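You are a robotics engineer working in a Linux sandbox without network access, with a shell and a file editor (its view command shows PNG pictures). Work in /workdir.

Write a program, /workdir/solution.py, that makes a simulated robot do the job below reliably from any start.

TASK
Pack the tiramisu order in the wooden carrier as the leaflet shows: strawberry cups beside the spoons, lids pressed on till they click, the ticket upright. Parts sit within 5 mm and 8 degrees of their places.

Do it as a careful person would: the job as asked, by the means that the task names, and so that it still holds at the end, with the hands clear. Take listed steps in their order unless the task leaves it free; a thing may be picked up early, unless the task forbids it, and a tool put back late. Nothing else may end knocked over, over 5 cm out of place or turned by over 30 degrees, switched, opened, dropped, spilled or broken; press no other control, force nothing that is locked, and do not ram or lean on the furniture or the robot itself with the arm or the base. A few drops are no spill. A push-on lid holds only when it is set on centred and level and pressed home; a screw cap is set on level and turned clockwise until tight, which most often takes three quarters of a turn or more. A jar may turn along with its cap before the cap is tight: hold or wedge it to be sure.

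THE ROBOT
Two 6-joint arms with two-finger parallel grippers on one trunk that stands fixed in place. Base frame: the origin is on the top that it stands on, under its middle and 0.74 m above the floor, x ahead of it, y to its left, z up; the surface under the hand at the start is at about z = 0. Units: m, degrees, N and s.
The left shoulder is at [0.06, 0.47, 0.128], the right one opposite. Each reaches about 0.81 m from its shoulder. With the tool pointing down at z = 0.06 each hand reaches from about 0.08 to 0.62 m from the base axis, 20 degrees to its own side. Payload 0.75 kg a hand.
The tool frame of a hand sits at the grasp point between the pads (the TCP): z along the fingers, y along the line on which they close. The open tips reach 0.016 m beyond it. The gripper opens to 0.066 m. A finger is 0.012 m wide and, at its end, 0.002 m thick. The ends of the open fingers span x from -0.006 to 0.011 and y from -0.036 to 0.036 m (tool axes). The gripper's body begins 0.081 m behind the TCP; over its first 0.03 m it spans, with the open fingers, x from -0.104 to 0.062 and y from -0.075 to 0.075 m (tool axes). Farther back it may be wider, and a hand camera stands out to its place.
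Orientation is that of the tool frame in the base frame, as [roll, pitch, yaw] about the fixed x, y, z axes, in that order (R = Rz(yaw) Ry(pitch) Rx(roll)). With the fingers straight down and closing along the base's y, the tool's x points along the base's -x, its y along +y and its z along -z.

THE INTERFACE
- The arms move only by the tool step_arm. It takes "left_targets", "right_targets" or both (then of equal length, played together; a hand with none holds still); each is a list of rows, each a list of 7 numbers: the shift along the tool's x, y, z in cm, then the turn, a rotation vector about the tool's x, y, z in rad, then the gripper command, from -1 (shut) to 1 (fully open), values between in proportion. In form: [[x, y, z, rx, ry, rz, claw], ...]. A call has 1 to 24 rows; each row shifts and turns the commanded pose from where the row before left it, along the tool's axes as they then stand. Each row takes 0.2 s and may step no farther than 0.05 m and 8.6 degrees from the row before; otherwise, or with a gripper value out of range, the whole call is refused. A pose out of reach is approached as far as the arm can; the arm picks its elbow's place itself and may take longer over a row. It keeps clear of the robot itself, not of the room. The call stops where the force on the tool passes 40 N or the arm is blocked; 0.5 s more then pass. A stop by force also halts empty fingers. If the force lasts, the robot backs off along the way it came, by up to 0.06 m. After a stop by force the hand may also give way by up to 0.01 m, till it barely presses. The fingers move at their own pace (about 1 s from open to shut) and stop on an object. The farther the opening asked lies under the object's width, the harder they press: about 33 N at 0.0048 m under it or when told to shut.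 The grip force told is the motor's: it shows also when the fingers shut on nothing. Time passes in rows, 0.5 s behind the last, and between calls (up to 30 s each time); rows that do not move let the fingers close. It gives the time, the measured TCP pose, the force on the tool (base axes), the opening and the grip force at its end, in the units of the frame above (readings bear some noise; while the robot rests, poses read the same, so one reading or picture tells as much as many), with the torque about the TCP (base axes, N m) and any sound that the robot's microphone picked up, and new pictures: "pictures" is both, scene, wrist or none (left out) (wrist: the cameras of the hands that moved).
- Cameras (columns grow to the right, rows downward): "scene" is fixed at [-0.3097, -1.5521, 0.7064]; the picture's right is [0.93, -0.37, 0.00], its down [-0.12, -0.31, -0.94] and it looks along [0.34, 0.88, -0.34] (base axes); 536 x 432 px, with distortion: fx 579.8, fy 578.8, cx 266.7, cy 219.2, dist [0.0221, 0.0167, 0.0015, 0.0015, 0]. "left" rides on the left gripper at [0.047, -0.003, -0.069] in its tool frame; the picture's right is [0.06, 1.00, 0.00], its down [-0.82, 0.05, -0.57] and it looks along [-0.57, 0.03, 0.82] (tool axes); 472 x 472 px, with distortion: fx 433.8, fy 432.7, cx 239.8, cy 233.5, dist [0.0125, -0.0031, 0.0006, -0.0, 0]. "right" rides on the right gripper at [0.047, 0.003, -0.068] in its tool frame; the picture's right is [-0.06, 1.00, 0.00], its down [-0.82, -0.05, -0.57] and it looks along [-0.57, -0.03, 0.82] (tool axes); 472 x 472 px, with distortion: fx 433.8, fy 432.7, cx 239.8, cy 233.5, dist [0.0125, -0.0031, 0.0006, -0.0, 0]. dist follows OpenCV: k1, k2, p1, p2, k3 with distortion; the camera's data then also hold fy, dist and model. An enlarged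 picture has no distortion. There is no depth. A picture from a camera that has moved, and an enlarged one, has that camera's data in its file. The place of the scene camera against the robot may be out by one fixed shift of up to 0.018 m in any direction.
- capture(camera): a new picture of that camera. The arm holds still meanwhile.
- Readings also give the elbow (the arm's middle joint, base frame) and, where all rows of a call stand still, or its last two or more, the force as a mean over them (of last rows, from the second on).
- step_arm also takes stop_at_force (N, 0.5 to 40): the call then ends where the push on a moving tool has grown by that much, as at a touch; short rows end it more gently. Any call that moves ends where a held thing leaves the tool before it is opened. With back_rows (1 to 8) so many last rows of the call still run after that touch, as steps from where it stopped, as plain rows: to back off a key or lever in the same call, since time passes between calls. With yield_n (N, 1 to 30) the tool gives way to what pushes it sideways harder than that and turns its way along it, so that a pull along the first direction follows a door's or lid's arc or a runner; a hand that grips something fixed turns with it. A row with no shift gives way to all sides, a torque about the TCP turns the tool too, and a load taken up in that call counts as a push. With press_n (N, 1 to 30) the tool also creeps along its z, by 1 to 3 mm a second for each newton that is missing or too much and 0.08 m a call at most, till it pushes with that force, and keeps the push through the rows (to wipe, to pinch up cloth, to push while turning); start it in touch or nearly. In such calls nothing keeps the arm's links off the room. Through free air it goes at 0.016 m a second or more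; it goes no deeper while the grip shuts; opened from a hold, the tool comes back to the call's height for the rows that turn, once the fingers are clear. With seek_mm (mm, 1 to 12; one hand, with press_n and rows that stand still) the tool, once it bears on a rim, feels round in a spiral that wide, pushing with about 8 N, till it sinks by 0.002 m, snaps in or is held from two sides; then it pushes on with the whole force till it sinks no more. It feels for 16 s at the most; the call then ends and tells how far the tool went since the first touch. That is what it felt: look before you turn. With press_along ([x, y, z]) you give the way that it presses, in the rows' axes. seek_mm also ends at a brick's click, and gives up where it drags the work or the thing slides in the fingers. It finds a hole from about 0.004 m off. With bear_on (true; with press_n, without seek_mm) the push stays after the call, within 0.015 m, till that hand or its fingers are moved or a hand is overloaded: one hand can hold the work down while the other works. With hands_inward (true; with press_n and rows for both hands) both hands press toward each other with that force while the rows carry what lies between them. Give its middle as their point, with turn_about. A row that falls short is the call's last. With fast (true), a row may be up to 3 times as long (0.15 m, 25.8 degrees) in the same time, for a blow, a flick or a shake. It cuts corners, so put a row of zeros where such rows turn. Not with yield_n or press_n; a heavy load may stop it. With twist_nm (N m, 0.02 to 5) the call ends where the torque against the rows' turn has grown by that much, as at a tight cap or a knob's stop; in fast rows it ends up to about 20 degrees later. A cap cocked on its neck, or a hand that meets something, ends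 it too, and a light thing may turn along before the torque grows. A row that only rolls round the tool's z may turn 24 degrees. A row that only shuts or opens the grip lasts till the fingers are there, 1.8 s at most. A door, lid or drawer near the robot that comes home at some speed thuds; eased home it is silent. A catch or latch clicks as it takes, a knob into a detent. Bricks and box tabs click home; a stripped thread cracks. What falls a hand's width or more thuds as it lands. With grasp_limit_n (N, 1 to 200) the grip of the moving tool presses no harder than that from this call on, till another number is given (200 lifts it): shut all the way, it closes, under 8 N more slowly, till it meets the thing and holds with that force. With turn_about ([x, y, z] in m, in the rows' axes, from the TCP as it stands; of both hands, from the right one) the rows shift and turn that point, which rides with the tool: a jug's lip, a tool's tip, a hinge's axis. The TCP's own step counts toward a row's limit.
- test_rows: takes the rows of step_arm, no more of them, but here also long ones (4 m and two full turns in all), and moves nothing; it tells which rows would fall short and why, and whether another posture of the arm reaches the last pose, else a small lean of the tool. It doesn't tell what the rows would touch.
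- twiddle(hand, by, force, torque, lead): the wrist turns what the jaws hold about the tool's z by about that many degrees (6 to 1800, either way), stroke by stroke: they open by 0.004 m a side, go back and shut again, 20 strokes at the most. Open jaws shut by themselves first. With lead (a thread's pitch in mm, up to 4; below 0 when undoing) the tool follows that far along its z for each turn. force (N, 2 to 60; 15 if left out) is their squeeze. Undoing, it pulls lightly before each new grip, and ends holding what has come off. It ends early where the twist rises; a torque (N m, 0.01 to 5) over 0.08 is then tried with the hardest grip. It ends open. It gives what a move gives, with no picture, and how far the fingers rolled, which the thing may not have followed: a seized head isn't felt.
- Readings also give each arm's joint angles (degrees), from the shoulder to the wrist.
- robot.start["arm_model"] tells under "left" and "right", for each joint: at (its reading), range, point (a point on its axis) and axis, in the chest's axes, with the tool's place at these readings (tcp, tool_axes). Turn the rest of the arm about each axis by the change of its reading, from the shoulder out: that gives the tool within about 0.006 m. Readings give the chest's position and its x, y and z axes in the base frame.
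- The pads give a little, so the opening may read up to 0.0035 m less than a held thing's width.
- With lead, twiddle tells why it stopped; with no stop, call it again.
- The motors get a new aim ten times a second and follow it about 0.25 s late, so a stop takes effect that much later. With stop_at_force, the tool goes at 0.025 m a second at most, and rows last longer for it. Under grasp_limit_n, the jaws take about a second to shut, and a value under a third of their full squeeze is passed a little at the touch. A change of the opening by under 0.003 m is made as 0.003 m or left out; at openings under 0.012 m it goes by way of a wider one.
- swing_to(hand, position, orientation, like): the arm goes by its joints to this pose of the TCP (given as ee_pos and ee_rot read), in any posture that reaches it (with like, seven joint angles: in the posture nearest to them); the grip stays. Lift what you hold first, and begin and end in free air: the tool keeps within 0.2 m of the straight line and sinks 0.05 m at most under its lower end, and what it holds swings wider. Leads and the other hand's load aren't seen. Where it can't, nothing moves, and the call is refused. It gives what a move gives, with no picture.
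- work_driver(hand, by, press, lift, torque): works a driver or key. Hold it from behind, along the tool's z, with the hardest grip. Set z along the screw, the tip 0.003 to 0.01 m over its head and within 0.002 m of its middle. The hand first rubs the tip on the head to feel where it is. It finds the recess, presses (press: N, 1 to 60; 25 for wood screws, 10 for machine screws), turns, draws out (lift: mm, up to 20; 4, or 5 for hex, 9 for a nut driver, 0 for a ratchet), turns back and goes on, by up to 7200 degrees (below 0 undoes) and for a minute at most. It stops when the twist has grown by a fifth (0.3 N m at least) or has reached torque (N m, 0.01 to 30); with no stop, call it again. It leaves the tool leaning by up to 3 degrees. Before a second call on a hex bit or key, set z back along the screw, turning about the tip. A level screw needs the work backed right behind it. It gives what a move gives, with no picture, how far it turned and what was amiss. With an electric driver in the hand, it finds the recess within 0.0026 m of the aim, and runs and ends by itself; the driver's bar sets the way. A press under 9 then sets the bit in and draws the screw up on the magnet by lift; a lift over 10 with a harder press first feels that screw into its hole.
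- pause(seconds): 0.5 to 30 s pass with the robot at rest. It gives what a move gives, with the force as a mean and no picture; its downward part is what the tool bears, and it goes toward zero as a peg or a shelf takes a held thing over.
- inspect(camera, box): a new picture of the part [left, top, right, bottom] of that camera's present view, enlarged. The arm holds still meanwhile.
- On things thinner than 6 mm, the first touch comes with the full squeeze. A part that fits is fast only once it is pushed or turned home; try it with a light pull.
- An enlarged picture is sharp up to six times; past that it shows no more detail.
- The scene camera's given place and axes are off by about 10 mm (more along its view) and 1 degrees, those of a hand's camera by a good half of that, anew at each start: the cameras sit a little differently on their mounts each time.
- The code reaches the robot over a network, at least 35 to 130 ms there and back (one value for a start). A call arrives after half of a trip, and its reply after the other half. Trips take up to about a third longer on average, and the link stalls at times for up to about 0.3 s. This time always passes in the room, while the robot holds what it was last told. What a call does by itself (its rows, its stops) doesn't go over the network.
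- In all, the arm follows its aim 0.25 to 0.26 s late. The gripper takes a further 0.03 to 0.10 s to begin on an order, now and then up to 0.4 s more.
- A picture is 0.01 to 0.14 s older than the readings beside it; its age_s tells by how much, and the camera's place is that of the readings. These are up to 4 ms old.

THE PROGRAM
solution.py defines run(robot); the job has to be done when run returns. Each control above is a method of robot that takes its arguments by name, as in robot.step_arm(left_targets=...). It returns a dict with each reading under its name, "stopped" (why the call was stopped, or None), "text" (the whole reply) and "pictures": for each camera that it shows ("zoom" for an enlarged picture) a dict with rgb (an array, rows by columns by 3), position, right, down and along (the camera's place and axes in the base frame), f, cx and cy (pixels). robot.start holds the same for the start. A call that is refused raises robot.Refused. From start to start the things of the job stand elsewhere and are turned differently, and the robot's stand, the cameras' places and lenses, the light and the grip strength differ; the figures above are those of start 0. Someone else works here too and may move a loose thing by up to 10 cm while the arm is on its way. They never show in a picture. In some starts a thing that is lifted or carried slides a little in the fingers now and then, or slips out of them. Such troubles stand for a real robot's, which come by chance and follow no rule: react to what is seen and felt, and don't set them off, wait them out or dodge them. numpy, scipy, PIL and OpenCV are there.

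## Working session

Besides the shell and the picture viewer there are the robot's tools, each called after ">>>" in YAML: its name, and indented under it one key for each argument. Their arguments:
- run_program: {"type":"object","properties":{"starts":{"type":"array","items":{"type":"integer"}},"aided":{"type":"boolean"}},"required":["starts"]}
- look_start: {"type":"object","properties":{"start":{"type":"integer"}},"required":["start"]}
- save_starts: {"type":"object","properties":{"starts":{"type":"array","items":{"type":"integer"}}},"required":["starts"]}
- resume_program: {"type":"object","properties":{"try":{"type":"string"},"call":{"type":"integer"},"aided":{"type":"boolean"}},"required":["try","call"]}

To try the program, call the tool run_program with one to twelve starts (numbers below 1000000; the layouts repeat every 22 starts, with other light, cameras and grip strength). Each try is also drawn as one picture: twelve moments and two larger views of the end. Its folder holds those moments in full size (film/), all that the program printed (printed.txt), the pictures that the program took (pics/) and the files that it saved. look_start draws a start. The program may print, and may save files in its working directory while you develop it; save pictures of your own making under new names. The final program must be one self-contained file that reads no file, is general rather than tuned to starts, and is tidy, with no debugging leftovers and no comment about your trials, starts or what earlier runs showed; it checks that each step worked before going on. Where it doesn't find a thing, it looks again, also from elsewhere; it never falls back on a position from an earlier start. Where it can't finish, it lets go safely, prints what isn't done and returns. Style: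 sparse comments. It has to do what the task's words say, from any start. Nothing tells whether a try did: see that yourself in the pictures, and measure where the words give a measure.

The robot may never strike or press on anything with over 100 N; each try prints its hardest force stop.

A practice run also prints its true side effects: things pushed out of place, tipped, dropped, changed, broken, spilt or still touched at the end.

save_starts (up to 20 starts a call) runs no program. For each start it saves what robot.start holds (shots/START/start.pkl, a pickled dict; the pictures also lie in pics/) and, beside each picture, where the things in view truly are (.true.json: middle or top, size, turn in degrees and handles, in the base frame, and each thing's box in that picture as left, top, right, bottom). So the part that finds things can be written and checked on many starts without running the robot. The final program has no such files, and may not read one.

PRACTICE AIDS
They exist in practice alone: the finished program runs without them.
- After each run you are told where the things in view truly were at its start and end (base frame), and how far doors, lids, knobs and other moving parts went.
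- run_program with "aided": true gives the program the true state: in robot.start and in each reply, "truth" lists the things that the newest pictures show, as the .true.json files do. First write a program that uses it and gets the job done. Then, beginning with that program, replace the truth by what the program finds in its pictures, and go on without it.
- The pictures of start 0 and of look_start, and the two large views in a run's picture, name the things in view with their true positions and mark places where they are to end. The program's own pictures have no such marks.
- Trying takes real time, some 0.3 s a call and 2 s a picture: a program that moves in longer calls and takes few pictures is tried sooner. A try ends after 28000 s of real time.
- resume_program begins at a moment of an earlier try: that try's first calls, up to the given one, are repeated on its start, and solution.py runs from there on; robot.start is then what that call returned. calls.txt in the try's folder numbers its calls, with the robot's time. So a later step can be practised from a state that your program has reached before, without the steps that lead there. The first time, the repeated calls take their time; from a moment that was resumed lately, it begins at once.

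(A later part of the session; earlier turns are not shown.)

```bash
cd /workdir; cat src/a_math.py src/b_shapes.py src/b_things.py
```

```text
"""Packs the tiramisu order: ice pack, pot holder, cups, lids, spoons, ticket.

Known shapes are fitted to the hand cameras' pictures; the same fits calibrate the arms.
"""
import itertools

import cv2
import numpy as np
from scipy.spatial.transform import Rotation

MM = 1e-3
DEG = np.pi / 180
UP = np.array([0.0, 0.0, 1.0])
HANDS = ("left", "right")


class Trouble(Exception):
    """A step can't be done."""


class Blocked(Trouble):
    """An arm has no way to a pose."""


class Slipped(Trouble):
    """A held thing has left the fingers."""


# ---------------------------------------------------------------- geometry

def skew(v):
    return np.array([[0, -v[2], v[1]], [v[2], 0, -v[0]], [-v[1], v[0], 0]])


def rot(v):
    angle = np.linalg.norm(v)
    if angle < 1e-12:
        return np.eye(3)
    k = skew(np.asarray(v) / angle)
    return np.eye(3) + np.sin(angle) * k + (1 - np.cos(angle)) * k @ k


def about(axis, angle):
    """Rotations about a coordinate axis, one for each angle."""
    R = np.zeros(np.shape(angle) + (3, 3))
    i, j = (axis + 1) % 3, (axis + 2) % 3
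    R[..., axis, axis] = 1
    R[..., i, i] = R[..., j, j] = np.cos(angle)
    R[..., j, i], R[..., i, j] = np.sin(angle), -np.sin(angle)
    return R


def rotvec(R):
    axis = np.array([R[2, 1] - R[1, 2], R[0, 2] - R[2, 0], R[1, 0] - R[0, 1]]) / 2
    sine, cosine = np.linalg.norm(axis), (np.trace(R) - 1) / 2
    if cosine < -0.9:
        return Rotation.from_matrix(R).as_rotvec()
    return axis * (np.arctan2(sine, cosine) / sine if sine > 1e-12 else 1)


def pose(p=(0, 0, 0), R=None):
    T = np.zeros(np.shape(p)[:-1] + (4, 4)) + np.eye(4)
    T[..., :3, 3] = p
    if R is not None:
        T[..., :3, :3] = R
    return T


def inv(T):
    return pose(-T[:3, :3].T @ T[:3, 3], T[:3, :3].T)


def seen_from(T, cov):
    """The covariance of a twist, in the frame that lies at T in the twist's own."""
    A = adjoint(inv(T))
    return A @ cov @ A.T


def flat(x, y, yaw=0.0, z=0.0):
    return pose((x, y, z), rot(UP * yaw))


def yaw_of(T):
    return np.arctan2(T[1, 0], T[0, 0])


def twist(x):
    return pose(x[:3], rot(x[3:]))


def untwist(T):
    return np.r_[T[:3, 3], rotvec(T[:3, :3])]


def adjoint(T):
    A = np.zeros((6, 6))
    A[:3, :3] = A[3:, 3:] = T[:3, :3]
    A[:3, 3:] = skew(T[:3, 3]) @ T[:3, :3]
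    return A


def carry(T, points):
    return np.asarray(points) @ T[:3, :3].T + T[:3, 3]


def blend(A, B, shares):
    """Poses on the straight way from A to B."""
    turn = rotvec(A[:3, :3].T @ B[:3, :3])
    return np.array([pose(A[:3, 3] + (B[:3, 3] - A[:3, 3]) * s, A[:3, :3] @ rot(turn * s)) for s in shares])


def downward(p, heading, tilt=0.0):
    """The tool at p with its camera looking along the heading; tilt swings the fingers that way."""
    return pose(p, about(2, heading) @ about(1, np.pi - tilt))


def shifted(T, by):
    return pose(by) @ T


def raised(T, height):
    return shifted(T, UP * height)


def unit(v):
    return v / np.maximum(np.linalg.norm(v, axis=-1, keepdims=True), 1e-12)


def spread(*sigmas):
    """Covariance of a twist from three shifts in mm and three turns in degrees."""
    return np.diag((np.array(sigmas, float) * np.repeat([MM, DEG], 3)) ** 2)


def wrap(angle):
    return (angle + np.pi) % (2 * np.pi) - np.pi


# ---------------------------------------------------------------- shapes

RIM, SLOT, CREASE = 0, 1, 2
FINE = 3
TIP = 16.0 * MM


def box(x0, x1, y0, y1, z0, z1):
    return np.array([[x0, y0, z0], [x1, y1, z1]]) * MM


def crosses(solid, eye, points, margin=0.0, beyond=False):
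    """Which sight lines from the eye to the points pass through a box."""
    ray = points - eye
    ray = np.where(np.abs(ray) < 1e-9, 1e-9, ray)
    t = (np.array([solid[0] - margin, solid[1] + margin])[:, None] - eye) / ray
    enter, leave = t.min(0).max(1), t.max(0).min(1)
    return (enter < leave) & (leave > 0) & (beyond | (enter < 1))


def hides(solids, eye, points, margin):
    return np.any([crosses(solid, eye, points, margin) for solid in solids], axis=0)


def circle(radius, z, count, centre=(0, 0)):
    angle = np.arange(count) * 2 * np.pi / count
    radial = np.c_[np.cos(angle), np.sin(angle), np.zeros(count)]
    return np.r_[centre, z] + radius * radial, radial, np.cross(UP, radial)


class Blocks:
    """A thing made of boxes, with slots and round holes in their tops."""

    def __init__(self, tint, solids, slots=(), holes=(), pitch=4 * MM):
        self.tint, self.solids, self.rows = tint, solids, []
        for solid in solids:
            for axis, side in itertools.product(range(3), (0, 1)):
                self.add_face(solid, axis, side, pitch, CREASE, 1)
        for slot in slots:
            self.add_face(slot, 2, 1, pitch / 2, SLOT, -1)
        for x, y, radius, z0, z1 in holes:
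            top, radial, along = circle(radius, z1, 36, (x, y))
            self.add(top, along, -radial, UP, RIM)
            self.add(top - UP * (z1 - z0), along, -UP, -radial, RIM)
        self.points, self.along, self.out, self.face, self.kind = map(np.concatenate, zip(*self.rows))

    def add(self, points, along, out, face, kind):
        vectors = [np.broadcast_to(v, points.shape) for v in (along, out, face)]
        self.rows.append((points, *vectors, np.full(len(points), kind)))

    def add_face(self, solid, axis, side, pitch, kind, sense):
        axes = np.eye(3)
        face = axes[axis] * (2 * side - 1)
        for across, end in itertools.product(set(range(3)) - {axis}, (0, 1)):
            run = 3 - axis - across
            length = solid[1, run] - solid[0, run]
            count = max(1, int(length / pitch))
            points = np.zeros((count, 3))
            points[:, axis], points[:, across] = solid[side, axis], solid[end, across]
            points[:, run] = solid[0, run] + (np.arange(count) + 0.5) / count * length
            out = axes[across] * (2 * end - 1) * sense
            if kind != SLOT:
                points = points[~self.holds(points + (out - face) * 0.3 * MM)
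                                & ~self.holds(points + (face - out) * 0.3 * MM)]
            self.add(points, axes[run], out, face, kind)

    def holds(self, points):
        return np.any([((points > s[0]) & (points < s[1])).all(1) for s in self.solids], axis=0)

    def edges(self, eye):
        sight = unit(eye - self.points)
        brink = (sight * self.out).sum(1) < 0.02
        keep = ((sight * self.face).sum(1) > 0.02) & ~hides(self.solids, eye, self.points, -0.2 * MM)
        outside = self.points + (self.out + self.face) * MM
        backed = np.any([crosses(s, eye, outside, beyond=True) for s in self.solids], axis=0)
        kind = np.where((self.kind == CREASE) & brink & ~backed, RIM, self.kind)
        keep &= np.where(kind == CREASE, self.face[:, 2] > 0.5, brink | (kind == SLOT))
        return self.points[keep], self.along[keep], self.out[keep], kind[keep]


class Hull:
    """A convex thing, known by its outline."""

    def __init__(self, tint, corners):
        self.tint, self.corners, self.middle = tint, corners, corners.mean(0)

    def edges(self, eye):
        ahead = unit(self.middle - eye)
        across = unit(np.cross(ahead, [0.6, 0.7, 0.1]))
        rays = self.corners - eye
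        image = rays @ np.c_[across, np.cross(ahead, across)] / np.maximum(rays @ ahead, 1e-3)[:, None]
        ring = cv2.convexHull(image.astype(np.float32), returnPoints=False).ravel()
        ring = np.r_[ring, ring[0]]
        length = np.r_[0, np.cumsum(np.linalg.norm(np.diff(image[ring], axis=0), axis=1))]
        at = np.interp((np.arange(96) + 0.5) / 96 * length[-1], length, np.arange(len(ring)))
        first, second = self.corners[ring[at.astype(int)]], self.corners[ring[at.astype(int) + 1]]
        points, along = first + (second - first) * (at % 1)[:, None], unit(second - first)
        out = unit(np.cross(along, points - eye))
        out *= np.sign((out * (points - self.middle)).sum(1))[:, None]
        return points, along, out, np.full(len(points), RIM)


class Topping:
    """What shows of a dessert's top through the mouth of its clear cup."""

    def __init__(self, tint, top, mouth):
        self.tint, self.rings = tint, np.array([top, mouth]) * MM

    def edges(self, eye):
        rows = []
        for (radius, z), (other_radius, other_z) in (self.rings, self.rings[::-1]):
            points, radial, along = circle(radius, z, 90)
            through = eye + (points - eye) * (other_z - eye[2]) / (z - eye[2])
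            keep = np.hypot(*through[:, :2].T) < other_radius
            rows.append((points[keep], along[keep], radial[keep], np.full(keep.sum(), RIM)))
        return map(np.concatenate, zip(*rows))


def turned(profile):
    """Points on a body of revolution, from (radius, height) in mm."""
    return np.vstack([circle(radius * MM, z * MM, 48)[0] for radius, z in profile])


def rounded(size, radius):
    """Points on a box with round edges that stands on the origin."""
    ball = unit(np.array([p for p in itertools.product(range(-3, 4), repeat=3) if max(map(abs, p)) == 3], float))
    inner = np.array(size) / 2 - radius
    corners = [ball[(ball * s >= 0).all(1)] * radius + inner * s for s in itertools.product((-1, 1), repeat=3)]
    return (np.vstack(corners) + UP * size[2] / 2) * MM


class Plate:
    """A flat thing, thin along x, from its half width at some heights in mm."""

    def __init__(self, tint, profile, thickness):
        self.tint = tint
        half, z = np.array(profile).T * MM
        ring = np.c_[np.zeros(2 * len(z)), np.r_[half, -half[::-1]], np.r_[z, z[::-1]]]
        length = np.r_[0, np.cumsum(np.linalg.norm(np.diff(ring, axis=0), axis=1))]
        ring = np.array([np.interp(np.linspace(0, length[-1], 120), length, c) for c in ring.T]).T
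        middle, along = (ring[1:] + ring[:-1]) / 2, unit(np.diff(ring, axis=0))
        self.face = np.repeat([[1.0, 0, 0], [-1.0, 0, 0]], len(middle), axis=0)
        self.points = np.tile(middle, (2, 1)) + self.face * thickness * MM / 2
        self.along = np.tile(along, (2, 1))
        self.side = np.cross(self.along, [1, 0, 0])

    def edges(self, eye):
        sight = eye - self.points
        face, side = (sight * self.face).sum(1) > 0, (sight * self.side).sum(1) > 0
        keep = face != side
        return (self.points[keep], self.along[keep], (self.face + self.side)[keep], np.full(keep.sum(), RIM))


def finger(width, side):
    """Corners of a finger as its camera sees it: tip first, in the tool's frame."""
    corners = np.array([[7.6, 1.5, 0], [7.6, 0, 0], [-2.4, 0, 0], [15.3, 19.7, -40], [-22.2, 5.5, -55],
                        [19, 25, -55], [19, 5.5, -55]]) * MM
    return (corners + [0, width / 2, TIP]) * [1, side, 1]


class Fingers:
    tint = "dark"

    def __init__(self, width):
        rows = []
        for side in (-1, 1):
            c = finger(width, side)
            for a, b, count, out in ((0, 3, 30, (1, side, 1)), (0, 1, 1, (1, 0, 1)),
                                     (1, 2, 8, (0, -side, 1)), (2, 4, 30, (-1, -side, 0))):
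                share = (np.arange(count)[:, None] + 0.7) / (count + 0.4)
                points = c[a] + (c[b] - c[a]) * share
                rows.append((points, np.tile(unit(c[b] - c[a]), (count, 1)), np.tile(out, (count, 1))))
        self.points, self.along, self.out = map(np.concatenate, zip(*rows))

    def edges(self, eye):
        return self.points, self.along, self.out, np.full(len(self.points), RIM)

# ---------------------------------------------------------------- the parts
# Each part's frame lies under its middle. The carrier's x points to the spoons, its y to the ticket.

class Kind:
    def __init__(self, name, shape, solids, height, turns, round_=False):
        self.name, self.shape, self.solids, self.round = name, shape, solids, round_
        self.height = height * MM  # where its footprint shows best
        self.turns = turns  # how many yaws its footprint allows


def carrier_shape():
    solids = [box(-100, 100, -95, 95, 0, 5), box(100, 120, -80, 80, 0, 40), box(-40, 40, 95, 109, 0, 40)]
    for s in (-1, 1):
        solids += [np.sort(part * [s, s, 1], axis=0) for part in (
            box(94, 100, -95, 95, 0, 40), box(-100, 100, 89, 95, 0, 40), box(86.2, 94, -89, 89, 5, 31),
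            box(-60, 60, 19.5, 22.5, 5, 13), box(77, 80, -14, 14, 5, 13))]
    slots = [box(108, 112.3, y - 9.8, y + 9.8, 0, 40) for y in SPOON_SLOTS]
    return Blocks("wood", solids, slots + [box(-31.5, 31.5, 100.3, 103.7, 0, 40)])


def spoon_profile():
    end = [(8.5 * np.sin(a), 8.5 - 8.5 * np.cos(a)) for a in np.linspace(0, np.pi / 2, 9)]
    half = end + [(8.5 - 2.75 * np.exp(-((z - 47) / 18) ** 2), z) for z in range(11, 47, 4)]
    return half + [(width, 94 - z) for width, z in half[::-1]]


def cup(name, tint):
    return Kind(name, Topping(tint, (24.15, 53.9), (24.8, 60)), [box(-25.5, 25.5, -25.5, 25.5, 0, 60)], 56, 1, True)


FLOOR, LEDGE, LID_SEAT, SPOON_FLOOR, TICKET_FLOOR = np.array([5, 31, 53, 8, 20]) * MM
SPOON_SLOTS = (-60, -20, 20, 60)
RACK_SLOTS = (-5.5, 34.5, 74.5, 114.5)
RACK_TICKET, RACK_FLOOR = -85.5, 6 * MM
HOLES = tuple(itertools.product((42, -42), (48, -48)))
CARRIER = Kind("carrier", carrier_shape(), carrier_shape().solids, 25, 4)
ICE = Kind("ice pack", Hull("blue", rounded((150, 36, 24), 5)), [box(-75, 75, -18, 18, 0, 24)], 14, 1)
FIN = box(-50, 50, -2, 2, 3, 58)
HOLDER = Kind("pot holder", Blocks("card", [box(-92.4, 92.4, -87.4, 87.4, 2.5, 3), FIN], holes=[
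    np.array([x, y, 24.5, 2.9, 3]) * MM for x, y in HOLES]), [box(-92.5, 92.5, -87.5, 87.5, 0, 3), FIN], 2, 2)
STRAWBERRY, COFFEE = cup("strawberry cup", "red"), cup("coffee cup", "cocoa")
LID = Kind("lid", Hull("white", turned([(27.8, 0), (28.1, 2), (28.1, 9), (25.8, 14), (23, 16.3)])),
           [box(-28, 28, -28, 28, 0, 16.5)], 9, 1, True)
SPOON = Kind("spoon", Plate("wood", spoon_profile(), 2), [box(-1, 1, -8.5, 8.5, 0, 94)], 47, 1)
TICKET = Kind("ticket", Hull("yellow", rounded((60, 1.5, 85), 0)), [box(-30, 30, -1, 1, 0, 85)], 55, 1)
RACK = Kind("rack", Blocks("card", [box(-16, 16, -135, 135, 0, 30)]), [box(-16, 16, -135, 135, 0, 30)], 20, 1)
LEAFLET = Kind("leaflet", Hull("white", np.zeros((1, 3))),
               [box(max(0, z * 0.55 - 8), 200, -212, 212, 0, z + 20) for z in range(0, 270, 20)], 0, 1)
ORDER = [ICE, HOLDER] + [STRAWBERRY] * 2 + [COFFEE] * 2 + [LID] * 4 + [SPOON] * 4 + [TICKET]
```

```bash
cd /workdir; cat src/c_vision.py src/d_arm.py
```

```text
# ---------------------------------------------------------------- pictures

# hue (degrees) and least saturation in the plane of log(R/G), log(G/B)
TINTS = {"wood": (10, 30, 0.24), "card": (29, 50, 0.3), "yellow": (-8, 15, 0.65), "blue": (-150, -85, 0.4),
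         "red": (70, 115, 0.7), "cocoa": (44, 62, 0.33)}


def ramp(x, at, width):
    return np.clip((x - at) / width + 0.5, 0, 1)


class View:
    """One picture of a hand camera, with the arm's readings at that moment."""

    def __init__(self, picture, arm):
        self.picture, self.arm, self.q, self.width = picture, arm, arm.q.copy(), arm.width
        self.rgb = cv2.GaussianBlur(picture["rgb"].astype(np.float32), (0, 0), 0.7)
        self.size = np.array(self.rgb.shape[1::-1])
        self.f = np.array([picture["f"], picture.get("fy", picture["f"])])
        self.c = np.array([picture["cx"], picture["cy"]])
        self.dist = np.array(picture.get("dist", np.zeros(5)), float)
        self.develop()

    def develop(self):
        self.maps = {}
        self.cover(self.arm.mount)
        logs = np.log(cv2.GaussianBlur(self.rgb, (0, 0), 0.8) + 3)
        chroma = logs[..., :2] - logs[..., 1:]
        self.level = logs.mean(2)
        self.grey = self.arm.grey
        if self.grey is None:
            self.grey = np.zeros(2)
            for radius in (0.25, 0.12, 0.06):
                dull = self.free & (np.abs(chroma - self.grey).max(2) < radius) & (self.level > 3.6)
                if dull.mean() > 0.05:
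                    self.grey = np.median(chroma[dull], axis=0)
        a, b = np.moveaxis(chroma - self.grey, 2, 0)
        self.hue, self.saturation, self.warmth = np.arctan2(a, b) / DEG, np.hypot(a, b), a + b
        self.table = min(np.percentile(self.level[self.free], 35), self.arm.table + 0.15)

    @property
    def camera(self):
        return self.arm.tool(self.q) @ self.arm.mount

    def cover(self, mount):
        """Marks the pixels that no finger hides."""
        hidden = np.zeros(self.rgb.shape[:2], np.uint8)
        for side in (-1, 1):
            corners = self.project(carry(inv(mount), finger(self.width, side)), lens=False)
            cv2.fillConvexPoly(hidden, cv2.convexHull(corners.round().astype(np.int32)), 1)
        self.free = cv2.dilate(hidden, np.ones((9, 9), np.uint8)) == 0
        self.free[:2] = self.free[-2:] = self.free[:, :3] = self.free[:, -2:] = False

    def project(self, points, lens=True):
        xy = points[:, :2] / np.maximum(points[:, 2:], 0.005)
        if lens:
            k1, k2, p1, p2 = self.dist[:4]
            x, y = np.clip(xy, -1, 1).T
            r2 = x * x + y * y
            bend = k1 * r2 + k2 * r2 * r2
            xy = xy + np.c_[x * bend + 2 * p1 * x * y + p2 * (r2 + 2 * x * x),
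                            y * bend + 2 * p2 * x * y + p1 * (r2 + 2 * y * y)]
        return xy * self.f + self.c

    def shows(self, uv):
        inside = ((uv >= 0) & (uv <= self.size - 1)).all(1)
        u, v = np.clip(uv, 0, self.size - 1).round().astype(int).T
        return inside & self.free[v, u]

    def map(self, tint):
        """How much each pixel looks like that material, 0 to 1."""
        if tint not in self.maps:
            if tint == "white":
                bright = self.level + 2.5 * np.clip(self.warmth, 0, 0.2)  # what lies in shade looks warmer
                m = ramp(bright, self.table + 0.36, 0.4) * ramp(-self.saturation, -0.23, 0.1)
            elif tint == "dark":
                low, high = np.percentile(self.level, (10, 50))
                m = ramp(-self.level, -(low + high) / 2, high - low)
            else:
                low, high, least = TINTS[tint]
                m = (ramp(self.hue, low, 4) * ramp(-self.hue, -high, 4)
                     * ramp(self.saturation, least, least * 0.8))
            self.maps[tint] = m.astype(np.float32)
        return self.maps[tint]


def sample(image, uv):
    uv = uv.astype(np.float32)
    return cv2.remap(image, uv[..., 0], uv[..., 1], cv2.INTER_LINEAR, borderMode=cv2.BORDER_REPLICATE)


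def profiles(image, uv, normal, steps):
    along = np.c_[-normal[:, 1], normal[:, 0]]
    line = uv[:, None] + steps[None, :, None] * normal[:, None]
    return sum(sample(image, line + k * along[:, None]) for k in (-1.5, 0, 1.5)) / 3


def peak(score, steps):
    rows = np.arange(len(score))
    best = score.argmax(1)
    at = np.clip(best, 1, score.shape[1] - 2)
    left, top, right = score[rows, at - 1], score[rows, at], score[rows, at + 1]
    nudge = np.clip(0.5 * (left - right) / np.minimum(left - 2 * top + right, -1e-6), -1, 1)
    return steps[at] + nudge * (steps[1] - steps[0]), np.where(best == at, top, 0)


def find_edges(view, tint, uv, normal, kind, reach):
    """Offset of the edge along each normal, and how far to trust it."""
    offset, weight = np.zeros(len(uv)), np.zeros(len(uv))
    if reach > FINE:
        steps = np.arange(-reach - 4, reach + 4.5)
        near = 1 - 0.3 * (steps[4:-4] / reach) ** 2
        for which, image, gain in ((RIM, view.map(tint), 1.0), (SLOT, view.level, 1.5)):
            rows = kind == which
            if rows.any():
                line = profiles(image, uv[rows], normal[rows], steps)
                fall = sum(line[:, 4 - k:-4 - k] - line[:, 4 + k:len(steps) - 4 + k] for k in (1, 2, 3, 4))
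                offset[rows], strength = peak(fall * gain / 4 * near, steps[4:-4])
                weight[rows] = ramp(strength, 0.4, 0.4)
    else:
        steps = np.arange(-reach - 1.5, reach + 1.6, 0.5)
        line = profiles(view.rgb, uv, normal, steps)
        change = line[:, :-4] - line[:, 4:]
        grey = change.mean(2)
        score = np.sqrt(grey ** 2 + 2 * ((change - grey[..., None]) ** 2).mean(2))
        score = np.where((kind == SLOT)[:, None], grey, score)
        offset, strength = peak(score, steps[2:-2])
        weight = ramp(strength, 8, 10) * np.where(kind == CREASE, 0.3, 1)
    return offset, weight * view.shows(uv + normal * offset[:, None])


class Fit:
    """A shape's pose in the camera's frame, from its edges and a guess with covariance."""

    def __init__(self, view, shape, guess, cov, reach=12, behind=()):
        self.view, self.shape, self.reach, self.behind = view, shape, reach, behind
        self.guess, self.prior, self.M = guess, np.linalg.inv(cov), guess
        self.info, self.support, self.edged, self.count = np.zeros((6, 6)), 0.0, 0.0, 0
        if reach > 12:
            self.slide(reach)
        for step in (24, 18, 12, 12, 8, 5, 5, FINE, 2, 2):
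            if step <= max(reach, FINE):
                points, uv, normal, kind = self.outline()
                if len(points) < 8:
                    return
                offset, weight = find_edges(view, shape.tint, uv, normal, kind, step)
                self.solve(points, uv + normal * offset[:, None], normal, weight, max(0.7, step / 3))
        sure = kind != CREASE
        miss = np.abs(((view.project(carry(self.M, points)) - uv) * normal).sum(1) - offset)
        good = (weight > 0.25) & (miss < 1.3) & sure
        inner = sample(view.map(shape.tint), np.array([uv - 3 * normal, uv - 8 * normal])).max(0)
        self.count = int((good & ((inner > 0.3) | (kind != RIM))).sum())
        self.support, self.edged = np.array([self.count, good.sum()]) / max(sure.sum(), 8)

    def outline(self):
        eye = inv(self.M)[:3, 3]
        points, along, out, kind = self.shape.edges(eye)
        here = carry(self.M, points)
        uv = self.view.project(here)
        tangent = unit(self.view.project(carry(self.M, points + along * 1e-4)) - uv)
        normal = np.c_[-tangent[:, 1], tangent[:, 0]]
        outward = self.view.project(carry(self.M, points + out * 1e-4)) - uv
        normal *= np.where((normal * outward).sum(1) < 0, -1, 1)[:, None]
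        keep = (here[:, 2] > 0.02) & self.view.shows(uv)
        for solids, M in self.behind:
            back = inv(M)
            keep &= ~hides(solids, back[:3, 3], carry(back, here), 0.0)
        return points[keep], uv[keep], normal[keep], kind[keep]

    def slide(self, reach):
        """Shifts the whole outline to where the colours suit it best."""
        points, uv, normal, kind = self.outline()
        rim = kind == RIM
        if rim.sum() < 8:
            return
        points, uv, normal = points[rim], uv[rim], normal[rim]
        image = np.where(self.view.free, self.view.map(self.shape.tint), np.nan)
        grid = np.arange(-reach, reach + 1, 3.0)
        shifts = np.stack(np.meshgrid(grid, grid), -1).reshape(-1, 1, 2)
        score = sum(np.nan_to_num(sample(image, uv + shifts - k * normal)
                                  - sample(image, uv + shifts + k * normal)).mean(1) for k in (3, 8))
        best = shifts[np.argmax(score - 0.15 * (shifts[:, 0] ** 2).sum(1) / reach ** 2), 0]
        self.solve(points, uv + best, normal, np.full(len(uv), 0.3), 30)

    def solve(self, points, target, normal, weight, scale):
        for _ in range(4):
            here = carry(self.M, points)
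            miss = ((self.view.project(here) - target) * normal).sum(1)
            slope = normal * self.view.f / here[:, 2:]
            slope = np.c_[slope, -(slope * here[:, :2]).sum(1) / here[:, 2]] @ self.M[:3, :3]
            J = np.c_[slope, np.cross(points, slope)]
            # neighbouring samples share their errors
            w = weight / (1 + (miss / scale) ** 2) ** 2 / (4 * min(scale, 2) ** 2)
            self.info = J.T @ (J * w[:, None])
            pull = J.T @ (w * miss) + self.prior @ untwist(inv(self.guess) @ self.M)
            self.M = self.M @ twist(-np.linalg.solve(self.info + self.prior, pull))

    @property
    def cov(self):
        return np.linalg.inv(self.info + self.prior)


# ---------------------------------------------------------------- arms

JOINTS = [0, 1, 3, 4, 5, 6]
OPEN = 66 * MM
STIFFNESS = np.array([43, 265, 227, 10, 37, 10])  # of the joints, N m / rad
# joint offsets, shift of the arm's base, length and turn of the hand
ERROR_SIZES = np.r_[np.array([1, 1, 1, 2.5, 2.5, 2.5]) * DEG, [1.5 * MM] * 4, [0.4 * DEG] * 3]


def camera_pose(picture):
    axes = np.array([picture["right"], picture["down"], picture["along"]]).T
    return pose(picture["position"], Rotation.from_matrix(axes).as_matrix())


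class Arm:
    """Kinematics, calibration and motion of one arm. Angles q are those that the motors read."""

    def __init__(self, robot, hand):
        self.robot, self.hand, start = robot, hand, robot.start
        model = start["arm_model"][hand]
        chest = np.array([0, 0, start["chest position"][2]]).round(3)
        points, axes = (np.array(model[key])[JOINTS] for key in ("point", "axis"))
        self.shoulder = points[1] + chest
        self.upper, self.fore, self.palm = np.linalg.norm(
            [points[2] - points[1], points[4] - points[2], model["tcp"] - points[4]], axis=1)
        at = self.solve(pose(model["tcp"] + chest, np.array(model["tool_axes"]).T))
        signs = np.sign((axes * self.frames(at)[1]).sum(1))
        room = (np.array(model["range"]) - np.array(model["at"])[:, None])[JOINTS] * DEG
        self.limits = np.sort(at[:, None] + signs[:, None] * room)
        self.errors = np.zeros(len(ERROR_SIZES))
        self.doubt = spread(10, 10, 10, 3, 3, 3)
        self.droop = np.zeros(6)
        self.claw, self.partner, self.clicked = 1.0, None, False
        self.load, self.hold, self.grip = None, None, None
        self.grey, self.table = None, np.inf
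        self.read(start)
        self.command = self.q + self.lags(self.q)[0]
        self.mount = inv(self.chain(self.q)) @ camera_pose(start["pictures"][hand])

    def read(self, reply):
        turn = Rotation.from_euler("xyz", reply[self.hand + "_ee_rot"], degrees=True)
        self.q = self.solve(pose(reply[self.hand + "_ee_pos"], turn.as_matrix()))
        self.width = reply[self.hand + "_width"]
        self.clicked |= any(sound in str(reply.get("heard")) for sound in ("snap", "click"))

    def frames(self, q):
        """Tool pose, joint axes, elbow and wrist."""
        waist = about(2, q[..., 0])
        fore = waist @ about(1, q[..., 1] + q[..., 2])
        rolled = fore @ about(0, q[..., 3])
        hand = rolled @ about(1, q[..., 4]) @ about(0, q[..., 5])
        elbow = self.shoulder + self.upper * (waist @ about(1, q[..., 1]))[..., 0]
        wrist = elbow + self.fore * fore[..., 0]
        axes = [waist[..., 2], waist[..., 1], waist[..., 1], fore[..., 0], rolled[..., 1], hand[..., 0]]
        tool = pose(wrist + self.palm * hand[..., 0], hand @ about(1, np.pi / 2))
        return tool, np.stack(axes, -2), elbow, wrist

    def chain(self, q):
        return self.frames(q)[0]

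    def solve(self, T):
        """Joint angles for a pose; the elbow is straight where it is out of reach."""
        x, y, z = np.moveaxis(T[..., :3, 3] - self.palm * T[..., :3, 2] - self.shoulder, -1, 0)
        cosine = (x * x + y * y + z * z - self.upper ** 2 - self.fore ** 2) / (2 * self.upper * self.fore)
        waist, elbow = np.arctan2(y, x), np.arccos(np.clip(cosine, -1, 1))
        shoulder = -np.arctan2(z, np.hypot(x, y)) - np.arctan2(
            self.fore * np.sin(elbow), self.upper + self.fore * np.cos(elbow))
        N = about(1, -shoulder - elbow) @ about(2, -waist) @ T[..., :3, :3] @ about(1, -np.pi / 2)
        return np.stack([waist, shoulder, elbow, np.arctan2(N[..., 1, 0], -N[..., 2, 0]),
                         np.arccos(np.clip(N[..., 0, 0], -1, 1)), np.arctan2(N[..., 0, 1], N[..., 0, 2])], -1)

    def ends(self):
        return pose(self.errors[6:9]), twist(np.r_[0, 0, self.errors[9:]])

    def tool(self, q=None):
        """Where the tool truly is."""
        base, hand = self.ends()
        return base @ self.chain((self.q if q is None else q) + self.errors[:6]) @ hand

    def angles(self, T):
        base, hand = self.ends()
        return self.solve(inv(base) @ T @ inv(hand)) - self.errors[:6]

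    def strain(self, q):
        """0 for an easy posture, 1 and more at a limit or a singularity."""
        room = np.minimum(q - self.limits[:, 0], self.limits[:, 1] - q).min(-1) / DEG
        elbow, roll, pitch = np.moveaxis(q[..., 2:5], -1, 0) / DEG
        return np.max([(16 - room) / 12, (50 - elbow) / 34, (40 - pitch) / 25, (np.abs(roll) - 70) / 60,
                       0 * room], axis=0)

    def send(self, commands, **options):
        """Plays joint commands as rows. Returns the last reply and whether all rows ran."""
        rows, previous = [], self.command
        for command in commands:
            step = untwist(inv(self.chain(previous)) @ self.chain(command))
            parts = int(max(np.linalg.norm(step[:3]) / 0.046, np.linalg.norm(step[3:]) / (8 * DEG))) + 1
            for q in np.linspace(previous, command, parts + 1)[1:]:
                step = untwist(inv(self.chain(previous)) @ self.chain(q))
                rows.append([*map(float, step[:3] * 100), *map(float, step[3:]), float(self.claw)])
                previous = q
        for first in range(0, len(rows), 24):
            reply = self.robot.step_arm(**{self.hand + "_targets": rows[first:first + 24]}, **options)
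            self.read(reply)
            self.partner.read(reply)
            whole = not reply["stopped"] and not any("out of reach" in key for key in reply)
            if not whole:
                previous, self.droop = self.q, np.zeros(6)
                break
        self.command = previous
        if self.load and self.width < self.hold.width / 4:
            raise Slipped(f"the {self.load.kind.name} slipped out of the fingers")
        return reply, whole

    def paced(self, path, pace):
        """Rows' worth of a joint path, eased at both ends."""
        poses = self.chain(path)
        shift = np.linalg.norm(np.diff(poses[:, :3, 3], axis=0), axis=1)
        turn = Rotation.from_matrix(poses[:-1, :3, :3].transpose(0, 2, 1) @ poses[1:, :3, :3]).magnitude()
        done = np.r_[0, np.cumsum(np.maximum(shift / pace, turn / min(7 * DEG, 4 * pace)) + 1e-9)]
        for count in itertools.count(1):
            steps = np.minimum(np.minimum(np.arange(count) + 1, count - np.arange(count)) * 0.3, 1)
            if steps.sum() >= done[-1]:
                marks = np.cumsum(steps) / steps.sum() * done[-1]
                return np.array([np.interp(marks, done, joint) for joint in path.T]).T

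    def lags(self, q):
        """How far the commands must lead the joints, against gravity and against friction."""
        inner, outer = (np.hypot(*(p - self.shoulder)[:2]) for p in self.frames(q)[2:])
        sag = np.array([0, -2.7 * outer, -1.1 * (outer - inner), 0, 0, 0])
        return sag * DEG, np.array([0.13, 2.2 * outer, 0.16 + 1.1 * abs(outer - inner), 0.12, 0.2, 0.18]) * DEG

    def follow(self, path, pace=0.04, **options):
        """Moves along a joint path, and learns what droop the model of the lags leaves."""
        before = mark = self.q
        lead, ways, commands = self.command - before, np.zeros(6), []
        for q in self.paced(np.vstack([before, path]), pace):
            going = np.abs(q - mark) > 0.05 * DEG
            ways, mark = np.where(going, np.sign(q - mark), ways), np.where(going, q, mark)
            sag, friction = self.lags(q)
            commands.append(q + np.where(ways != 0, sag + self.droop + ways * friction, lead))
        reply, whole = self.send(commands + commands[-1:], **options)
        if whole:
            lag = self.command - self.q - sag
            moved = ways * (self.q - before) > 0.15 * DEG
            self.droop = np.where(moved, lag - ways * friction, np.clip(self.droop, lag - friction, lag + friction))
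        return reply, whole

    def glide(self, goal, pace=0.02, **options):
        return self.follow(self.angles(blend(self.tool(), goal, np.linspace(0, 1, 7)[1:])), pace, **options)

    def fingers(self, width, **options):
        self.claw = 2 * min(width / OPEN, 1) - 1
        return self.send([self.command], **options)[0]

    def error(self, goal, point):
        T = self.tool()
        return np.r_[carry(goal, point) - carry(T, point), rotvec(goal[:3, :3] @ T[:3, :3].T)]

    def jacobian(self, point):
        T, axes, elbow, wrist = self.frames(self.q)
        levers = carry(T, point) - [self.shoulder, self.shoulder, elbow, wrist, wrist, wrist]
        return np.c_[np.cross(axes, levers), axes].T

    def correct(self, error, point):
        weights = 1 / np.r_[0.3 * MM, 0.3 * MM, 0.6 * MM, [0.3 * DEG] * 3]
        J = self.jacobian(point) * weights[:, None]
        change = np.linalg.solve(J.T @ J + np.eye(6) / (1.5 * DEG) ** 2, J.T @ (error * weights))
        return self.follow([self.q + change], 0.02)

    def descend(self, goal, point, gate, within):
        """Lowers a point that rides with the tool, plumb over its goal from the gate's height on.

        Returns how high over the goal it ends: more than a little if something bears it.
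        """
        error, patience, stalled = self.error(goal, point), 10, []
        for _ in range(45):
            height, aside = -error[2], np.hypot(*error[:2])
            if height < 0.7 * MM:
                break
            room = height - gate - 3 * MM
            step = np.clip(room if height > gate else (gate - height) / 2, 2.5 * MM, 8 * MM)
            if height > gate + MM and patience and (aside > within or abs(error[3:]).max() > 0.8 * DEG):
                step = min(room / 2, 8 * MM)
                patience -= step < 2.5 * MM
            if stalled:
                step = min(step, 2.5 * MM)
            error *= 0.9 if aside > 2 * MM else 0.7 if height > gate else 0.4
            error[2] = -min(step, height + 0.3 * MM)
            droop, whole = self.droop, self.correct(error, point)[1]
            error = self.error(goal, point)
            gain = height + error[2]
            stalled = stalled + [(step - gain, droop)] if step >= 2.5 * MM and gain < step / 4 else []
            if not whole:
                break
            if len(stalled) > 1 and sum(lag for lag, _ in stalled) > 6.5 * MM:
                self.droop = stalled[0][1]
                break
        return -error[2]

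    def press(self, point):
        """Presses a point that rides with the tool straight down, harder and harder, until it clicks."""
        rest, give = self.command, -self.jacobian(point)[2] / STIFFNESS
        for force in range(6, 46, 3):
            if self.clicked:
                break
            reply, whole = self.send([rest + give * force] * 2)
            if not whole:
                return
            if np.linalg.norm(reply[self.hand + "_wrist_force"]) > 35:
                break
        self.send([rest])
```

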